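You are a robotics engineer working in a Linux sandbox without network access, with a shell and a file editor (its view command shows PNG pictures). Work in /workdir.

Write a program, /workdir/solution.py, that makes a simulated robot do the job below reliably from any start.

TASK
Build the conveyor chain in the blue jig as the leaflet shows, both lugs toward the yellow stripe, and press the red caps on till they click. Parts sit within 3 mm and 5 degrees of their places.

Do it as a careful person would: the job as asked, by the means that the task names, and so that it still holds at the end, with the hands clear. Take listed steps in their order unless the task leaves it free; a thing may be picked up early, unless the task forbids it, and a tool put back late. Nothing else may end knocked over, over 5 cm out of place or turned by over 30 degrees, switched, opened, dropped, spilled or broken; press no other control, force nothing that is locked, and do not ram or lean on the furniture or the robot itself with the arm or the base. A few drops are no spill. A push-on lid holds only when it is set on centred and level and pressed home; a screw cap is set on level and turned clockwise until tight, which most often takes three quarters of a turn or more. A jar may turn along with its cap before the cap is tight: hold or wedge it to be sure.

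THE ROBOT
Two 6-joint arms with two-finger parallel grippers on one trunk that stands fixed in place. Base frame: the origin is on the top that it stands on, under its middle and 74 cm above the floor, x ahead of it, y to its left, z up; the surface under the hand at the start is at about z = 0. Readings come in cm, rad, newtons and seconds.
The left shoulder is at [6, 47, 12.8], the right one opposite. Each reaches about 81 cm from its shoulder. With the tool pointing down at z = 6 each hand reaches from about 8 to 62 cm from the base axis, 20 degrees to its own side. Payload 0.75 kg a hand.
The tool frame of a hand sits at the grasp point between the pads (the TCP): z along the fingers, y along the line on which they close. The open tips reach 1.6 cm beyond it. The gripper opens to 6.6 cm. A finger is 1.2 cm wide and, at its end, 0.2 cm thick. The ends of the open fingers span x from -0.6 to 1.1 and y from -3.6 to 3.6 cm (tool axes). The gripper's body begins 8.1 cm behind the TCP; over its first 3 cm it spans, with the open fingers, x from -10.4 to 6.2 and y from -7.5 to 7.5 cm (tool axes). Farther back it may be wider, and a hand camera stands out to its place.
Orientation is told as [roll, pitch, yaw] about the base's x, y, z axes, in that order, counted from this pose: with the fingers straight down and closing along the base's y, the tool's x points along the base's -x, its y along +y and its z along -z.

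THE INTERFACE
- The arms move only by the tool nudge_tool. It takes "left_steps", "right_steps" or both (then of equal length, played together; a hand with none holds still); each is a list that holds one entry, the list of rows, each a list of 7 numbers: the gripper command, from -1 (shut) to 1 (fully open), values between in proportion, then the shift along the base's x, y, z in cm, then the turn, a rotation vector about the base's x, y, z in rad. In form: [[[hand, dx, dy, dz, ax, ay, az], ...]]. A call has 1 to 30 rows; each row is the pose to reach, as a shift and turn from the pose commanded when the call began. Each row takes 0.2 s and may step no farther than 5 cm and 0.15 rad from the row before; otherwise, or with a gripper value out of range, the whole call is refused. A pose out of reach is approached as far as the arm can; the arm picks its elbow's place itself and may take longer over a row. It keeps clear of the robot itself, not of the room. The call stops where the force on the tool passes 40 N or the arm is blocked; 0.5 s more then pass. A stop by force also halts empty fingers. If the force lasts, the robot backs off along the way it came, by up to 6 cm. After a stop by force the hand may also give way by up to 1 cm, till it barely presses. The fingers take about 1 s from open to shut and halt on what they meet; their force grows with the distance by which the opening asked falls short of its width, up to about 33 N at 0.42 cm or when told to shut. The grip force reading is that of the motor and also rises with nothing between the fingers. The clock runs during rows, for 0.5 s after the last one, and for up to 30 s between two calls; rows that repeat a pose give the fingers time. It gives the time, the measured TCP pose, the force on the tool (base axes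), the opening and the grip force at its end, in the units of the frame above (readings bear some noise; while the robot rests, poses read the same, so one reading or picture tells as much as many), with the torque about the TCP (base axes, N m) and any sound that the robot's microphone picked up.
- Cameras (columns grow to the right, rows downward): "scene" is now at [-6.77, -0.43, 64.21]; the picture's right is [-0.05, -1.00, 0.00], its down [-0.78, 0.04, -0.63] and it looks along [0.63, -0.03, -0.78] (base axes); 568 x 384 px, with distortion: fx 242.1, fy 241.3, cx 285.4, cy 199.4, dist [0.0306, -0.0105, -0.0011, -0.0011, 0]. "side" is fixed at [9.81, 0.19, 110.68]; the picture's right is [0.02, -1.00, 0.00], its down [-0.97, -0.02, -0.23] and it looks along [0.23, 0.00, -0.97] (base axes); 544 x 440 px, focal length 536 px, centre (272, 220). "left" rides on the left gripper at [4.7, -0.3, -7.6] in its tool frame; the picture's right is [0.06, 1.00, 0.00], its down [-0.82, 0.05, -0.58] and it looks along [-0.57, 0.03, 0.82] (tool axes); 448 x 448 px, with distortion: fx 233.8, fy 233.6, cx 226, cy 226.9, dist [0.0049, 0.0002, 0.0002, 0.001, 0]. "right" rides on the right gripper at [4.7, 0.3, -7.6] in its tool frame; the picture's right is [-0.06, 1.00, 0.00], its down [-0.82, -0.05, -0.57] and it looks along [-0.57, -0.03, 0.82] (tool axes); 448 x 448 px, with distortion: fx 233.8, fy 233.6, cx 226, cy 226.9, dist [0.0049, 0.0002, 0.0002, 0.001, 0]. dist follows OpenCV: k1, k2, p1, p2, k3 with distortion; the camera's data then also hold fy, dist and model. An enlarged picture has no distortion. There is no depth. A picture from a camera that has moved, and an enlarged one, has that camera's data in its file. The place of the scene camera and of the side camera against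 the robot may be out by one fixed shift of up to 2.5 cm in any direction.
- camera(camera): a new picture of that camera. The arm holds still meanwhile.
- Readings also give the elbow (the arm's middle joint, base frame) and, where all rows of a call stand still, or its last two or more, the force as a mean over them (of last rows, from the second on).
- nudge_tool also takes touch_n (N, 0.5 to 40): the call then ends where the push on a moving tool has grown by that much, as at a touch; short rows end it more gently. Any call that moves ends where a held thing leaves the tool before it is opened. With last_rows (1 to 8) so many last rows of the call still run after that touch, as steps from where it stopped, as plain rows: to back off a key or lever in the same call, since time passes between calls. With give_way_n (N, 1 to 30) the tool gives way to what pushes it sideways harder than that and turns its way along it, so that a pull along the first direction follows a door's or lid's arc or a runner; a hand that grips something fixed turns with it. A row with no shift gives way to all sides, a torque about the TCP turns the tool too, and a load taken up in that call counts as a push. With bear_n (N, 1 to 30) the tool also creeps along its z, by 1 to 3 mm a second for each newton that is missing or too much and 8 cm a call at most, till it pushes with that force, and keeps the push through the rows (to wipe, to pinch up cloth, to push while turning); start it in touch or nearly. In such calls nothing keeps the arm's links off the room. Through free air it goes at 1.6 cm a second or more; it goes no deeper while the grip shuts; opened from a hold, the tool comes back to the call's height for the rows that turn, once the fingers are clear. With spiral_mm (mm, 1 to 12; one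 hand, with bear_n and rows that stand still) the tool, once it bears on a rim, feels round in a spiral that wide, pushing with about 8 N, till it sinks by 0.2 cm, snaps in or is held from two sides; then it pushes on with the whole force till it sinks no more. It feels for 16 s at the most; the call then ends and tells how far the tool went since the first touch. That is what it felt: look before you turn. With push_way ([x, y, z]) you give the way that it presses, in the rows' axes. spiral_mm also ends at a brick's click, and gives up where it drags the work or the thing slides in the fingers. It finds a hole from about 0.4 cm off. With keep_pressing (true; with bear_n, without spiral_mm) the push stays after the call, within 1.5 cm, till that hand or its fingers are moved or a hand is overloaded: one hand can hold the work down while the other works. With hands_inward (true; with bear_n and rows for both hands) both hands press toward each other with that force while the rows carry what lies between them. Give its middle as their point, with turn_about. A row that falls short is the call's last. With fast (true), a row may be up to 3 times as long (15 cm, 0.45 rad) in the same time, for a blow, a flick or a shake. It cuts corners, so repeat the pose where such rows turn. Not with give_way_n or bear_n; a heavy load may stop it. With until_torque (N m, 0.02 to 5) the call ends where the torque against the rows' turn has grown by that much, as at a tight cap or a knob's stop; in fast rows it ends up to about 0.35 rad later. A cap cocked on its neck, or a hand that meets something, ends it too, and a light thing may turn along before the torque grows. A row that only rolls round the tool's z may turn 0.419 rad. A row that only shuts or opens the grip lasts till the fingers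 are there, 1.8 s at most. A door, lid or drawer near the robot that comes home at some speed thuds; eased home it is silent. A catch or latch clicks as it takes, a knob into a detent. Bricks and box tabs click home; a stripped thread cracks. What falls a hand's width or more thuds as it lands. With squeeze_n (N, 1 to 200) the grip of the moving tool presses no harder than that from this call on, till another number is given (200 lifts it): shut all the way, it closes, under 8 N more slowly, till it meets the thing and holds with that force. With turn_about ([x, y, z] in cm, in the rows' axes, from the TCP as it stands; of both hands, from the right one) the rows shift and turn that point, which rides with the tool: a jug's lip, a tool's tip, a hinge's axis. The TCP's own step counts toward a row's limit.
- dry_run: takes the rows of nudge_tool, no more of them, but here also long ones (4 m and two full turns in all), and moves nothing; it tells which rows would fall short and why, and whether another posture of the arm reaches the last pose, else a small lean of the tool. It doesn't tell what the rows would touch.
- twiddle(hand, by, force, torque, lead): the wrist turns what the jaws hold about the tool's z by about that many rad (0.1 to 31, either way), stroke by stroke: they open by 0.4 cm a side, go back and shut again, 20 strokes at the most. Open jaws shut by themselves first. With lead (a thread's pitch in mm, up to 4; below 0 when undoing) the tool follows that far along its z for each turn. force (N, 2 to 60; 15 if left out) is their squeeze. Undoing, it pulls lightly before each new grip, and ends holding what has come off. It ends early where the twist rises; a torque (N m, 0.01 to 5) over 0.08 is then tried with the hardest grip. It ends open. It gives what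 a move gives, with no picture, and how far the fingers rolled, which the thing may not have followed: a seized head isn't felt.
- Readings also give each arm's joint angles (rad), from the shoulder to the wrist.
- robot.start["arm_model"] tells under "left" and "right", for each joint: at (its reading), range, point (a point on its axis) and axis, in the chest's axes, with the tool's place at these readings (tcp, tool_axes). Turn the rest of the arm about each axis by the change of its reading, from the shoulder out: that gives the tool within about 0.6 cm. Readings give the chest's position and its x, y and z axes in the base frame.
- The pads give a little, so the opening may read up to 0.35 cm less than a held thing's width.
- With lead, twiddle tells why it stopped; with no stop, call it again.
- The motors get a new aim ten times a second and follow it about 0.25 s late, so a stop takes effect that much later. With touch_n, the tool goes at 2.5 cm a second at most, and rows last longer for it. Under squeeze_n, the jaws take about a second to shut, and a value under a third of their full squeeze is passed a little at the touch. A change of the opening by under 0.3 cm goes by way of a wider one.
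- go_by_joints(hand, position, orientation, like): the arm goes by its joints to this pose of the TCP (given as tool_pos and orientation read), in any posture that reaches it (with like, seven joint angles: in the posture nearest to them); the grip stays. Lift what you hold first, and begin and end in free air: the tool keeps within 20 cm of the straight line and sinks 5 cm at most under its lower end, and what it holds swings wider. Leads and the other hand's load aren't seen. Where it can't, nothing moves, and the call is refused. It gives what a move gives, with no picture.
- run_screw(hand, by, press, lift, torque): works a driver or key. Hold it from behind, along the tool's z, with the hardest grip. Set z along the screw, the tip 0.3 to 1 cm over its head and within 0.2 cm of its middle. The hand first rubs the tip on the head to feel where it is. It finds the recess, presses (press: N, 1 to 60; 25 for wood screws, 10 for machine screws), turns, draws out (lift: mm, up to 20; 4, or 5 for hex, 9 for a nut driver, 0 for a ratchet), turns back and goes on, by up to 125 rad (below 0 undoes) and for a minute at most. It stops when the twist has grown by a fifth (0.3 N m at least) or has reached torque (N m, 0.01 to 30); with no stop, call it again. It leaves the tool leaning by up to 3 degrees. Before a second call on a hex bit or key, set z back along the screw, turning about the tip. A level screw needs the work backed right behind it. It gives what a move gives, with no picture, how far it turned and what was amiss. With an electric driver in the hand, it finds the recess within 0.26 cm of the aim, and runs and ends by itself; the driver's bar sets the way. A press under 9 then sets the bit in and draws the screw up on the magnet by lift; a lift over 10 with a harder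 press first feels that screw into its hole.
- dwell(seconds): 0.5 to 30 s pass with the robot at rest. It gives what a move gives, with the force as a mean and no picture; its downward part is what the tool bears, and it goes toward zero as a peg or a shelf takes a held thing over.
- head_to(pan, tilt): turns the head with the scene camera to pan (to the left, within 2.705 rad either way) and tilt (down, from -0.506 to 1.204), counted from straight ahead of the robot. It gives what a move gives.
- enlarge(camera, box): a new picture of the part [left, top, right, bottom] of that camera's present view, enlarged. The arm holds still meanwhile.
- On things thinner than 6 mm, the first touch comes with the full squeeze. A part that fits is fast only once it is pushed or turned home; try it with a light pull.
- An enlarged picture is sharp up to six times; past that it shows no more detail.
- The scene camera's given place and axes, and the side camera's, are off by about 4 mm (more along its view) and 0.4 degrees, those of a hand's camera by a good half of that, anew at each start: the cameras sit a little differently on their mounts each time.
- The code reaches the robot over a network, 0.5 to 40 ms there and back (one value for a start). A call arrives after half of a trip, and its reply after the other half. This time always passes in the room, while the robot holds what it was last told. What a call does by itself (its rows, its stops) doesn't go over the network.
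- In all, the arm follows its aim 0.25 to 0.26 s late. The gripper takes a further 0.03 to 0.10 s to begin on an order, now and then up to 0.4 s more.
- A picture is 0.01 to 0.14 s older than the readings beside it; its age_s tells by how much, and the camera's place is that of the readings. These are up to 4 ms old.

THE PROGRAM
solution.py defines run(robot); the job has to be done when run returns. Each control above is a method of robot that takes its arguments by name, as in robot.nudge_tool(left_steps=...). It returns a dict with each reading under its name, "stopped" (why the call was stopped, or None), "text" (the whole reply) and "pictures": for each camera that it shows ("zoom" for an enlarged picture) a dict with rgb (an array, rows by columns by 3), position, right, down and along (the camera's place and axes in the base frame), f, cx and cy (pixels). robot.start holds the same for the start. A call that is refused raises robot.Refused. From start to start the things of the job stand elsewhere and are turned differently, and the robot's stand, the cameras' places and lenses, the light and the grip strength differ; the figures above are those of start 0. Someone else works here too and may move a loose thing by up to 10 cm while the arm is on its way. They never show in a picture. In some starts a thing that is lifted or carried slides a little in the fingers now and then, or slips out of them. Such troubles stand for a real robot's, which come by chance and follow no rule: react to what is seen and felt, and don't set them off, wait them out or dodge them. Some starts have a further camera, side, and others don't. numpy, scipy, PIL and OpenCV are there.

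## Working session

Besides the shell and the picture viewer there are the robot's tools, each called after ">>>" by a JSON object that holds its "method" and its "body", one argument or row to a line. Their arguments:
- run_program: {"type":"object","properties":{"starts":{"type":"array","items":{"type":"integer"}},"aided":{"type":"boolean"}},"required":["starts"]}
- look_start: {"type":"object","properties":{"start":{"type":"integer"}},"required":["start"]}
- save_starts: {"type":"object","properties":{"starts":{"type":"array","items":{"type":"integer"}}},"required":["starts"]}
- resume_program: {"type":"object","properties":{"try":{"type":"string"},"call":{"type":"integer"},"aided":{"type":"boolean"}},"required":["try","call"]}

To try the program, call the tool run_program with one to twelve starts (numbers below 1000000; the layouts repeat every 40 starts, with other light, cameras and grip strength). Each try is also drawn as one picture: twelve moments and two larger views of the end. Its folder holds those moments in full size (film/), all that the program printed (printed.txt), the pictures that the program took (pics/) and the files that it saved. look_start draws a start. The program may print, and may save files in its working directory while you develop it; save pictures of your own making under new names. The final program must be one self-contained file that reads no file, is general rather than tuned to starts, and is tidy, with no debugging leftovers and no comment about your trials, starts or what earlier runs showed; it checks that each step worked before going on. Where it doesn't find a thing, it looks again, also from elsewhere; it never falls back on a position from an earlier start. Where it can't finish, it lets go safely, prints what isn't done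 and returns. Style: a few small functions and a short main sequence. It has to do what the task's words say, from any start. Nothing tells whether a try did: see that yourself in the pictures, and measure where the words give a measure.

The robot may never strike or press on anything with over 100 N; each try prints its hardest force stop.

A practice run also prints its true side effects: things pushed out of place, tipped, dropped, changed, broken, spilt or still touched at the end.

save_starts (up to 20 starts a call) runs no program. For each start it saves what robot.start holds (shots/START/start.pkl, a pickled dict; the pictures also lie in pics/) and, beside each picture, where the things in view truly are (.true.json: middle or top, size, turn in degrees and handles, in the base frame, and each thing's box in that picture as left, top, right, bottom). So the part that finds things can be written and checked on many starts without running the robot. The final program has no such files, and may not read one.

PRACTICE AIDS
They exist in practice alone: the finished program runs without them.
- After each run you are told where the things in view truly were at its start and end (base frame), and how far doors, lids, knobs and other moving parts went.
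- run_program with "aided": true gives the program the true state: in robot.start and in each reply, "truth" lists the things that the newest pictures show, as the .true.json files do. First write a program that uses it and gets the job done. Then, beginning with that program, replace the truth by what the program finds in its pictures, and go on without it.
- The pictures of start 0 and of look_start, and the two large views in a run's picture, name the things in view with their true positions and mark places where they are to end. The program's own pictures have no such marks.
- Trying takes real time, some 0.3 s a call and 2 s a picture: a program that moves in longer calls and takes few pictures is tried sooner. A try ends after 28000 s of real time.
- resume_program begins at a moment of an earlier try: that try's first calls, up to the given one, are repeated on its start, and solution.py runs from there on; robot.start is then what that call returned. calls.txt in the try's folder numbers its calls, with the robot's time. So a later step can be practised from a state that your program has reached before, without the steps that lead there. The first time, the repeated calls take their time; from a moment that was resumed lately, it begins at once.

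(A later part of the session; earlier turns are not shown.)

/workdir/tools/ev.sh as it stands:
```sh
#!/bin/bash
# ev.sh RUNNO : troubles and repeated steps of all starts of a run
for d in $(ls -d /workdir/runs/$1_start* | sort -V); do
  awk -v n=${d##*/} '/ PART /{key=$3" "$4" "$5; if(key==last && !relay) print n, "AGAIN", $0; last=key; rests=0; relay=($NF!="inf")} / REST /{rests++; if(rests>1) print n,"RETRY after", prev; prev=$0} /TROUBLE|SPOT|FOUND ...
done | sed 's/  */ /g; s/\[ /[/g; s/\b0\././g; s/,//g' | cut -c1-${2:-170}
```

>>> {"method": "run_program", "body": {
  "starts": [92,93,120,123,125,128,130,138]
}}

```text
start 92: the program ran to its end; ended at 1245 s after 852 calls; force stops 0; side effects: none; picture: runs/022_start92/film.png
truly, at the start (base frame, cm): pin link middle [12.7, 21.7, 2.3], turned 47.0 degrees; lug plate middle [20.4, -19.7, 1.4], turned -69.0 degrees; pin link middle [7.2, 32.7, 2.3], turned -9.0 degrees; lug plate middle [8.1, -32.5, 1.4], turned 54.0 degrees; bush link middle [31.7, 25.4, 1.4], turned -91.0 degrees; inner plate middle [21.8, 35.7, 1.6], turned -69.0 degrees; bush link middle [35.3, 14.0, 1.4], turned 107.0 degrees; inner plate middle [27.4, 37.7, 1.6], turned -72.0 degrees; bush link middle [14.9, 7.0, 1.4], turned -109.0 degrees; inner plate middle [33.0, 39.8, 1.6], turned -69.0 degrees; chain roller middle [34.4, 3.2, 0.9], turned 89.0 degrees; chain roller middle [36.1, -43.1, 0.9], turned 145.0 degrees; chain roller middle [28.1, -20.0, 0.9], turned -13.0 degrees; chain roller middle [34.5, -28.8, 0.9], turned -159.0 degrees; chain roller middle [38.6, -36.6, 0.9], turned -135.0 degrees; chain roller middle [39.3, -7.9, 0.9], turned 139.0 degrees
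truly, at the end (base frame, cm): pin link middle [26.5, -2.4, 3.8], turned -89.0 degrees; lug plate middle [27.0, 10.3, 6.0], turned -90.0 degrees; pin link middle [26.5, 10.3, 3.8], turned -90.0 degrees; lug plate middle [27.0, -2.3, 6.0], turned -89.0 degrees; bush link middle [26.5, 16.6, 3.2], turned -89.0 degrees; inner plate middle [26.5, -8.6, 4.4], turned 90.0 degrees; bush link middle [26.5, 4.0, 3.3], turned -91.0 degrees; inner plate middle [26.5, 4.0, 4.4], turned -92.0 degrees; bush link middle [26.5, -8.6, 3.2], turned -90.0 degrees; inner plate middle [26.5, 16.6, 4.4], turned -89.0 degrees; chain roller middle [26.5, 19.7, 3.2], turned 135.0 degrees; chain roller middle [26.5, -11.7, 3.2], turned 143.0 degrees; chain roller middle [26.6, 7.1, 3.2], turned -134.0 degrees; chain roller middle [26.4, 0.9, 3.2], turned -43.0 degrees; chain roller middle [26.5, -5.5, 3.2], turned 28.0 degrees; chain roller middle [26.5, 13.4, 3.2], turned -111.0 degrees
leaflet [-0.   0.9 -0. ] snaps 4 pops 0 calls 852 troubles 5 parts 26 rests 20

start 93: the program ran to its end; ended at 1427 s after 909 calls; force stops 0; side effects: none; picture: runs/022_start93/film.png
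truly, at the start (base frame, cm): pin link middle [28.3, 11.1, 2.3], turned 154.0 degrees; lug plate middle [9.4, -9.1, 1.4], turned -81.0 degrees; pin link middle [28.0, 39.6, 2.3], turned -127.0 degrees; lug plate middle [27.4, -12.4, 1.4], turned 71.0 degrees; bush link middle [24.8, 24.9, 1.4], turned -180.0 degrees; inner plate middle [42.5, 34.8, 1.6], turned -110.0 degrees; bush link middle [45.3, 12.7, 1.4], turned -124.0 degrees; inner plate middle [48.1, 32.7, 1.6], turned -113.0 degrees; bush link middle [39.2, -29.4, 1.4], turned 36.0 degrees; inner plate middle [53.8, 30.6, 1.6], turned -110.0 degrees; chain roller middle [59.3, -25.9, 0.9], turned -4.0 degrees; chain roller middle [50.4, -21.9, 0.9], turned -158.0 degrees; chain roller middle [30.8, -41.4, 0.9], turned 79.0 degrees; chain roller middle [38.5, -44.7, 0.9], turned -53.0 degrees; chain roller middle [19.8, -29.9, 0.9], turned 30.0 degrees; chain roller middle [55.9, -33.0, 0.9], turned 32.0 degrees
truly, at the end (base frame, cm): pin link middle [36.5, -2.3, 3.8], turned -90.0 degrees; lug plate middle [37.0, 10.3, 6.0], turned -90.0 degrees; pin link middle [36.5, 10.4, 3.8], turned -90.0 degrees; lug plate middle [37.0, -2.3, 6.0], turned -90.0 degrees; bush link middle [36.5, 16.6, 3.2], turned -90.0 degrees; inner plate middle [36.5, 16.6, 4.4], turned -90.0 degrees; bush link middle [36.5, 4.0, 3.3], turned -90.0 degrees; inner plate middle [36.5, 4.0, 4.4], turned 90.0 degrees; bush link middle [36.5, -8.6, 3.2], turned -89.0 degrees; inner plate middle [36.5, -8.6, 4.4], turned -90.0 degrees; chain roller middle [36.5, 13.5, 3.2], turned -123.0 degrees; chain roller middle [36.5, 19.8, 3.2], turned 128.0 degrees; chain roller middle [36.5, -5.4, 3.2], turned -26.0 degrees; chain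 roller middle [36.5, -11.8, 3.2], turned -67.0 degrees; chain roller middle [36.5, 7.2, 3.2], turned -163.0 degrees; chain roller middle [36.5, 0.9, 3.2], turned 135.0 degrees
leaflet [-0. -0. -0.] snaps 4 pops 0 calls 909 troubles 3 parts 26 rests 22

start 120: the program ran to its end; ended at 1614 s after 962 calls; force stops 0; side effects: none; picture: runs/022_start120/film.png
truly, at the start (base frame, cm): pin link middle [27.1, 6.5, 2.3], turned 130.0 degrees; lug plate middle [30.3, -27.1, 1.4], turned -86.0 degrees; pin link middle [18.5, 29.2, 2.3], turned 144.0 degrees; lug plate middle [55.2, -36.1, 1.4], turned -59.0 degrees; bush link middle [58.0, 30.7, 1.4], turned 152.0 degrees; inner plate middle [33.7, 38.7, 1.6], turned -106.0 degrees; bush link middle [45.9, 9.6, 1.4], turned -53.0 degrees; inner plate middle [39.5, 36.9, 1.6], turned -109.0 degrees; bush link middle [45.3, 0.7, 1.4], turned 16.0 degrees; inner plate middle [45.2, 35.1, 1.6], turned -106.0 degrees; chain roller middle [43.4, -17.3, 0.9], turned 3.0 degrees; chain roller middle [23.8, -30.9, 0.9], turned -7.0 degrees; chain roller middle [46.7, -27.5, 0.9], turned 107.0 degrees; chain roller middle [45.0, -7.8, 0.9], turned 4.0 degrees; chain roller middle [61.4, -24.6, 0.9], turned 150.0 degrees; chain roller middle [49.0, -16.4, 0.9], turned 80.0 degrees
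truly, at the end (base frame, cm): pin link middle [36.5, -2.2, 3.8], turned 90.0 degrees; lug plate middle [37.0, 10.3, 6.0], turned -91.0 degrees; pin link middle [36.4, 10.3, 3.8], turned 90.0 degrees; lug plate middle [37.0, -2.3, 6.0], turned -90.0 degrees; bush link middle [36.5, 16.6, 3.2], turned -90.0 degrees; inner plate middle [36.5, 16.6, 4.4], turned 90.0 degrees; bush link middle [36.4, 4.0, 3.3], turned -90.0 degrees; inner plate middle [36.4, 4.0, 4.4], turned 91.0 degrees; bush link middle [36.5, -8.6, 3.2], turned 90.0 degrees; inner plate middle [36.5, -8.6, 4.4], turned 90.0 degrees; chain roller middle [36.4, 7.2, 3.2], turned 65.0 degrees; chain roller middle [36.5, -11.7, 3.2], turned 38.0 degrees; chain roller middle [36.5, -5.4, 3.2], turned -43.0 degrees; chain roller middle [36.5, 19.7, 3.2], turned -100.0 degrees; chain roller middle [36.5, 0.9, 3.2], turned -156.0 degrees; chain roller middle [36.5, 13.5, 3.2], turned -10.0 degrees
leaflet [ 0.   0.  -0.1] snaps 4 pops 0 calls 962 troubles 4 parts 30 rests 21

start 123: the program ran to its end; ended at 1149 s after 704 calls; force stops 0; side effects: none; picture: runs/022_start123/film.png
truly, at the start (base frame, cm): pin link middle [33.6, -7.7, 2.3], turned 105.0 degrees; lug plate middle [14.6, -29.9, 1.4], turned -79.0 degrees; pin link middle [12.8, 9.9, 2.3], turned -82.0 degrees; lug plate middle [28.9, -37.5, 1.4], turned -48.0 degrees; bush link middle [34.7, 13.2, 1.4], turned 66.0 degrees; inner plate middle [15.6, 30.6, 1.6], turned -86.0 degrees; bush link middle [16.0, -11.7, 1.4], turned 115.0 degrees; inner plate middle [21.6, 31.0, 1.6], turned -89.0 degrees; bush link middle [50.7, -28.4, 1.4], turned -173.0 degrees; inner plate middle [27.6, 31.3, 1.6],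 turned -86.0 degrees; chain roller middle [40.5, -8.4, 0.9], turned -76.0 degrees; chain roller middle [37.8, -29.7, 0.9], turned -111.0 degrees; chain roller middle [39.8, -19.9, 0.9], turned 68.0 degrees; chain roller middle [-0.9, -23.8, 0.9], turned -78.0 degrees; chain roller middle [6.0, -18.6, 0.9], turned 163.0 degrees; chain roller middle [31.4, -18.0, 0.9], turned -52.0 degrees
truly, at the end (base frame, cm): pin link middle [26.5, -2.3, 3.8], turned 90.0 degrees; lug plate middle [14.6, -29.9, 1.4], turned -79.0 degrees; pin link middle [26.5, 10.3, 3.8], turned -89.0 degrees; lug plate middle [28.9, -37.5, 1.4], turned -48.0 degrees; bush link middle [26.5, 16.6, 3.2], turned 89.0 degrees; inner plate middle [15.6, 30.6, 1.6], turned -86.0 degrees; bush link middle [5.8, -0.6, 1.0], turned 147.0 degrees; inner plate middle [21.6, 31.0, 1.6], turned -89.0 degrees; bush link middle [26.5, -8.6, 3.2], turned 91.0 degrees; inner plate middle [27.6, 31.3, 1.6], turned -86.0 degrees; chain roller middle [40.5, -8.4, 0.9], turned -76.0 degrees; chain roller middle [37.8, -29.7, 0.9], turned -111.0 degrees; chain roller middle [39.8, -19.9, 0.9], turned 68.0 degrees; chain roller middle [-0.9, -23.8, 0.9], turned -78.0 degrees; chain roller middle [6.0, -18.6, 0.9], turned 163.0 degrees; chain roller middle [31.4, -18.0, 0.9], turned -52.0 degrees
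leaflet [ 0.  0. -0.] snaps 0 pops 0 calls 704 troubles 11 parts 14 rests 4  691 PRINT Not finished, as a bush link could not be put in. Still to put in: 1 x bush link, 6 x roller, 3 x inner plate, 2 x lug plate, 4 x cap.

start 125: the program ran to its end; ended at 1315 s after 856 calls; force stops 0; side effects: none; picture: runs/022_start125/film.png
truly, at the start (base frame, cm): pin link middle [13.0, 23.8, 2.3], turned -133.0 degrees; lug plate middle [43.4, -39.8, 1.4], turned 56.0 degrees; pin link middle [26.9, 31.3, 2.3], turned 99.0 degrees; lug plate middle [27.1, 9.4, 1.4], turned -107.0 degrees; bush link middle [18.6, 11.4, 1.4], turned 63.0 degrees; inner plate middle [45.9, 36.8, 1.6], turned -103.0 degrees; bush link middle [44.8, 18.4, 1.4], turned -23.0 degrees; inner plate middle [51.7, 35.4, 1.6], turned -106.0 degrees; bush link middle [44.3, 3.4, 1.4], turned -108.0 degrees; inner plate middle [57.5, 34.0, 1.6], turned -103.0 degrees; chain roller middle [46.8, -12.6, 0.9], turned 13.0 degrees; chain roller middle [39.1, -18.2, 0.9], turned -97.0 degrees; chain roller middle [47.8, -30.7, 0.9], turned -72.0 degrees; chain roller middle [30.4, -19.8, 0.9], turned -178.0 degrees; chain roller middle [17.5, -14.4, 0.9], turned 2.0 degrees; chain roller middle [66.1, -23.4, 0.9], turned 176.0 degrees
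truly, at the end (base frame, cm): pin link middle [36.5, -2.3, 3.8], turned 90.0 degrees; lug plate middle [37.0, -2.3, 6.0], turned -90.0 degrees; pin link middle [36.4, 10.3, 3.8], turned 90.0 degrees; lug plate middle [36.9, 10.3, 6.0], turned -90.0 degrees; bush link middle [36.4, 4.0, 3.3], turned -90.0 degrees; inner plate middle [36.4, 16.6, 4.4], turned -91.0 degrees; bush link middle [36.5, 16.6, 3.2], turned 89.0 degrees; inner plate middle [36.4, 4.0, 4.4], turned 90.0 degrees; bush link middle [36.5, -8.6, 3.2], turned -90.0 degrees; inner plate middle [36.5, -8.6, 4.4], turned -91.0 degrees; chain roller middle [36.5, 19.7, 3.2], turned 133.0 degrees; chain roller middle [36.5, 7.1, 3.2], turned -143.0 degrees; chain roller middle [36.5, -11.7, 3.2], turned 79.0 degrees; chain roller middle [36.4, 0.8, 3.2], turned 47.0 degrees; chain roller middle [36.4, 13.5, 3.2], turned 151.0 degrees; chain roller middle [36.5, -5.5, 3.2], turned -76.0 degrees
leaflet [ 0.  0. -0.] snaps 4 pops 0 calls 856 troubles 5 parts 26 rests 20

start 128: the program ran to its end; ended at 1343 s after 851 calls; force stops 0; side effects: none; picture: runs/022_start128/film.png
truly, at the start (base frame, cm): pin link middle [15.6, -10.7, 2.3], turned 172.0 degrees; lug plate middle [24.2, -19.3, 1.4], turned -4.0 degrees; pin link middle [32.7, 39.9, 2.3], turned 122.0 degrees; lug plate middle [39.8, -26.5, 1.4], turned -161.0 degrees; bush link middle [46.5, 18.0, 1.4], turned -107.0 degrees; inner plate middle [44.2, 32.6, 1.6], turned -85.0 degrees; bush link middle [46.0, 3.9, 1.4], turned -86.0 degrees; inner plate middle [50.2, 32.9, 1.6], turned -88.0 degrees; bush link middle [47.5, -9.1, 1.4], turned -86.0 degrees; inner plate middle [56.2, 33.3, 1.6], turned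 -85.0 degrees; chain roller middle [64.1, -24.2, 0.9], turned -84.0 degrees; chain roller middle [20.6, -3.8, 0.9], turned 64.0 degrees; chain roller middle [57.5, -26.5, 0.9], turned -65.0 degrees; chain roller middle [48.8, -41.6, 0.9], turned -100.0 degrees; chain roller middle [42.7, -33.4, 0.9], turned -104.0 degrees; chain roller middle [20.3, -28.1, 0.9], turned -53.0 degrees
truly, at the end (base frame, cm): pin link middle [36.5, -2.3, 3.8], turned 89.0 degrees; lug plate middle [36.9, 10.3, 6.0], turned -90.0 degrees; pin link middle [36.4, 10.3, 3.8], turned 90.0 degrees; lug plate middle [37.0, -2.3, 6.0], turned -90.0 degrees; bush link middle [36.5, 16.6, 3.2], turned -90.0 degrees; inner plate middle [36.5, -8.6, 4.4], turned 89.0 degrees; bush link middle [36.5, 4.0, 3.3], turned -89.0 degrees; inner plate middle [36.5, 3.9, 4.4], turned -89.0 degrees; bush link middle [36.5, -8.6, 3.2], turned 90.0 degrees; inner plate middle [36.4, 16.6, 4.4], turned 90.0 degrees; chain roller middle [36.4, 13.5, 3.2], turned -39.0 degrees; chain roller middle [36.4, 19.8, 3.2], turned -162.0 degrees; chain roller middle [36.4, 7.1, 3.2], turned -70.0 degrees; chain roller middle [36.4, -11.8, 3.2], turned 20.0 degrees; chain roller middle [36.5, -5.5, 3.2], turned -104.0 degrees; chain roller middle [36.5, 0.8, 3.2], turned 172.0 degrees
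leaflet [-1.  -0.5  0. ] snaps 4 pops 0 calls 851 troubles 3 parts 27 rests 21

start 130: the program ran to its end; ended at 1534 s after 932 calls; force stops 0; side effects: none; picture: runs/022_start130/film.png
truly, at the start (base frame, cm): pin link middle [12.1, 4.7, 2.3], turned 67.0 degrees; lug plate middle [19.9, -22.9, 1.4], turned -133.0 degrees; pin link middle [28.9, 8.1, 2.3], turned 141.0 degrees; lug plate middle [31.4, -21.3, 1.4], turned 75.0 degrees; bush link middle [45.3, 24.2, 1.4], turned -116.0 degrees; inner plate middle [30.6, 39.9, 1.6], turned -112.0 degrees; bush link middle [45.8, 10.6, 1.4], turned 157.0 degrees; inner plate middle [36.2, 37.5, 1.6], turned -115.0 degrees; bush link middle [48.9, -3.6, 1.4], turned -67.0 degrees; inner plate middle [41.7, 35.1, 1.6], turned -112.0 degrees; chain roller middle [22.7, -37.0, 0.9], turned 150.0 degrees; chain roller middle [22.6, -3.2, 0.9], turned -166.0 degrees; chain roller middle [47.6, -20.7, 0.9], turned 148.0 degrees; chain roller middle [58.3, -25.6, 0.9], turned 157.0 degrees; chain roller middle [21.0, -13.0, 0.9], turned -121.0 degrees; chain roller middle [59.0, -33.3, 0.9], turned -13.0 degrees
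truly, at the end (base frame, cm): pin link middle [36.5, -2.2, 3.8], turned 90.0 degrees; lug plate middle [19.9, -22.9, 1.4], turned -133.0 degrees; pin link middle [36.5, 10.3, 3.8], turned 90.0 degrees; lug plate middle [31.4, -21.3, 1.4], turned 75.0 degrees; bush link middle [36.5, 16.6, 3.2], turned 90.0 degrees; inner plate middle [30.6, 39.9, 1.6], turned -112.0 degrees; bush link middle [36.4, 4.0, 3.3], turned 90.0 degrees; inner plate middle [30.4, 18.0, 0.2], turned -92.0 degrees; bush link middle [36.5, -8.6, 3.2], turned -90.0 degrees; inner plate middle [36.5, -8.6, 4.4], turned -90.0 degrees; chain roller middle [36.5, -11.7, 3.2], turned -25.0 degrees; chain roller middle [36.5, 19.7, 3.2], turned -135.0 degrees; chain roller middle [36.4, 7.2, 3.2], turned 30.0 degrees; chain roller middle [36.4, 0.9, 3.2], turned -157.0 degrees; chain roller middle [36.5, 13.4, 3.2], turned 57.0 degrees; chain roller middle [36.5, -5.4, 3.2], turned 92.0 degrees
leaflet [ 0.  0. -0.] snaps 0 pops 0 calls 932 troubles 14 parts 27 rests 12  919 PRINT Not finished, as a inner plate could not be put in. Still to put in: 2 x inner plate, 2 x lug plate, 4 x cap.

start 138: the program ran to its end; ended at 2060 s after 1388 calls; force stops 0; side effects: none; picture: runs/022_start138/film.png
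truly, at the start (base frame, cm): pin link middle [35.0, -5.0, 2.3], turned 165.0 degrees; lug plate middle [19.5, -26.2, 1.4], turned 74.0 degrees; pin link middle [11.2, 5.6, 2.3], turned -75.0 degrees; lug plate middle [49.6, -42.5, 1.4], turned 17.0 degrees; bush link middle [7.4, 20.0, 1.4], turned -155.0 degrees; inner plate middle [28.1, 26.0, 1.6], turned -76.0 degrees; bush link middle [36.0, 3.7, 1.4], turned 17.0 degrees; inner plate middle [34.0, 27.3, 1.6], turned -79.0 degrees; bush link middle [34.4, -16.0, 1.4], turned 114.0 degrees; inner plate middle [39.8, 28.7, 1.6], turned -76.0 degrees; chain roller middle [9.1, -14.9, 0.9], turned 71.0 degrees; chain roller middle [18.1, -46.3, 0.9], turned 160.0 degrees; chain roller middle [34.5, -26.6, 0.9], turned 96.0 degrees; chain roller middle [28.1, -40.6, 0.9], turned 145.0 degrees; chain roller middle [5.0, -34.1, 0.9], turned 142.0 degrees; chain roller middle [31.9, -49.1, 0.9], turned -132.0 degrees
truly, at the end (base frame, cm): pin link middle [26.5, -12.2, 3.8], turned 89.0 degrees; lug plate middle [19.5, -26.2, 1.4], turned 74.0 degrees; pin link middle [26.6, 0.4, 3.8], turned -90.0 degrees; lug plate middle [49.6, -42.5, 1.4], turned 17.0 degrees; bush link middle [26.5, 6.6, 3.2], turned 90.0 degrees; inner plate middle [28.1, 26.0, 1.6], turned -76.0 degrees; bush link middle [26.6, -5.9, 3.3], turned 90.0 degrees; inner plate middle [34.0, 27.3, 1.6], turned -79.0 degrees; bush link middle [26.5, -18.6, 3.2], turned -90.0 degrees; inner plate middle [39.8, 28.7, 1.6], turned -76.0 degrees; chain roller middle [26.5, 9.8, 3.2], turned -110.0 degrees; chain roller middle [26.6, -2.8, 3.2], turned 145.0 degrees; chain roller middle [26.6, 3.5, 3.2], turned 170.0 degrees; chain roller middle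 [26.6, -9.0, 3.2], turned -157.0 degrees; chain roller middle [8.0, -40.0, 0.9], turned 135.0 degrees; chain roller middle [26.5, -15.4, 3.2], turned 11.0 degrees
leaflet [-0.  0. -0.] snaps 0 pops 0 calls 1388 troubles 20 parts 21 rests 13 1376 PRINT Not finished, as a roller could not be put in. Still to put in: 1 x roller, 3 x inner plate, 2 x lug plate, 4 x cap.
```

```bash
cd /workdir && cp -r src keep/src022 && bash tools/ev.sh 022 170 | grep -v none | awk '/start130/,/start138/' | head -150
```

```text
022_start130 143 TROUBLE the bush link slipped out of the fingers
022_start130 162 SPOT [45.1 24.19] .00 [44.96 24.31 .65 2.41 1.52 .37]
022_start130 AGAIN 162 PART bush link -2 [44.96 24.31 .65] left inf [-25. -100. .] inf
022_start130 162 RESCUE .14 left [44.96 24.31 .65 2.41 1.52 .37] [. . . -1.96 1.96 .47]
022_start130 168 TROUBLE the bush link is not seen where it should be
022_start130 187 SPOT [45.1 24.19] .00 [44.9 24.35 .07 . .01 -2.03]
022_start130 AGAIN 187 PART bush link -2 [44.9 24.35 .07] left .21 [. 70. 180.] inf
022_start130 267 TROUBLE the roller slipped out of the fingers
022_start130 287 SPOT [28.33 -2.33] .00 [28.11 -2.35 .18 . .02 -. ]
022_start130 426 TROUBLE the roller does not come to rest above its place
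022_start130 460 SPOT [17.95 2.36] .00 [17.81 2.23 .19 -.01 .02 . ]
022_start130 675 TROUBLE the inner plate slipped out of the fingers
022_start130 695 SPOT [29.89 17.62] .00 [30.63 18.01 -.02 .01 -.01 1.53]
022_start130 AGAIN 695 PART inner plate 0 [30.63 18.01 -.02] left 3.97 [. . 180.] 3.99
022_start130 702 TROUBLE something is in the way of the left hand
022_start130 722 SPOT [29.89 17.62] .00 [30.6 18.01 -.03 .01 . -1.61]
022_start130 729 TROUBLE something is in the way of the left hand
022_start130 749 SPOT [29.89 17.62] .01 [30.74 17.89 .05 -.02 -.01 1.53]
022_start130 757 TROUBLE something is in the way of the left hand
022_start130 777 SPOT [29.89 17.62] .01 [30.73 17.88 .05 -.02 -.01 1.53]
022_start130 784 TROUBLE something is in the way of the left hand
022_start130 804 SPOT [29.89 17.62] .01 [30.72 17.89 .03 -.02 -.01 1.53]
022_start130 811 TROUBLE something is in the way of the left hand
022_start130 831 SPOT [29.89 17.62] .01 [30.74 17.89 .06 .01 -.02 -1.61]
022_start130 838 TROUBLE something is in the way of the left hand
022_start130 858 SPOT [29.89 17.62] .02 [30.74 17.9 .05 .01 -.02 -1.61]
022_start130 865 TROUBLE something is in the way of the left hand
022_start130 885 SPOT [29.89 17.61] .02 [30.75 17.9 .05 -.02 -.01 1.53]
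022_start130 892 TROUBLE something is in the way of the left hand
022_start130 912 SPOT [29.89 17.62] .02 [30.75 17.9 .04 -.02 -.01 1.53]
022_start130 919 TROUBLE something is in the way of the left hand
022_start138 68 TROUBLE the held pin link is not seen where it should be
```

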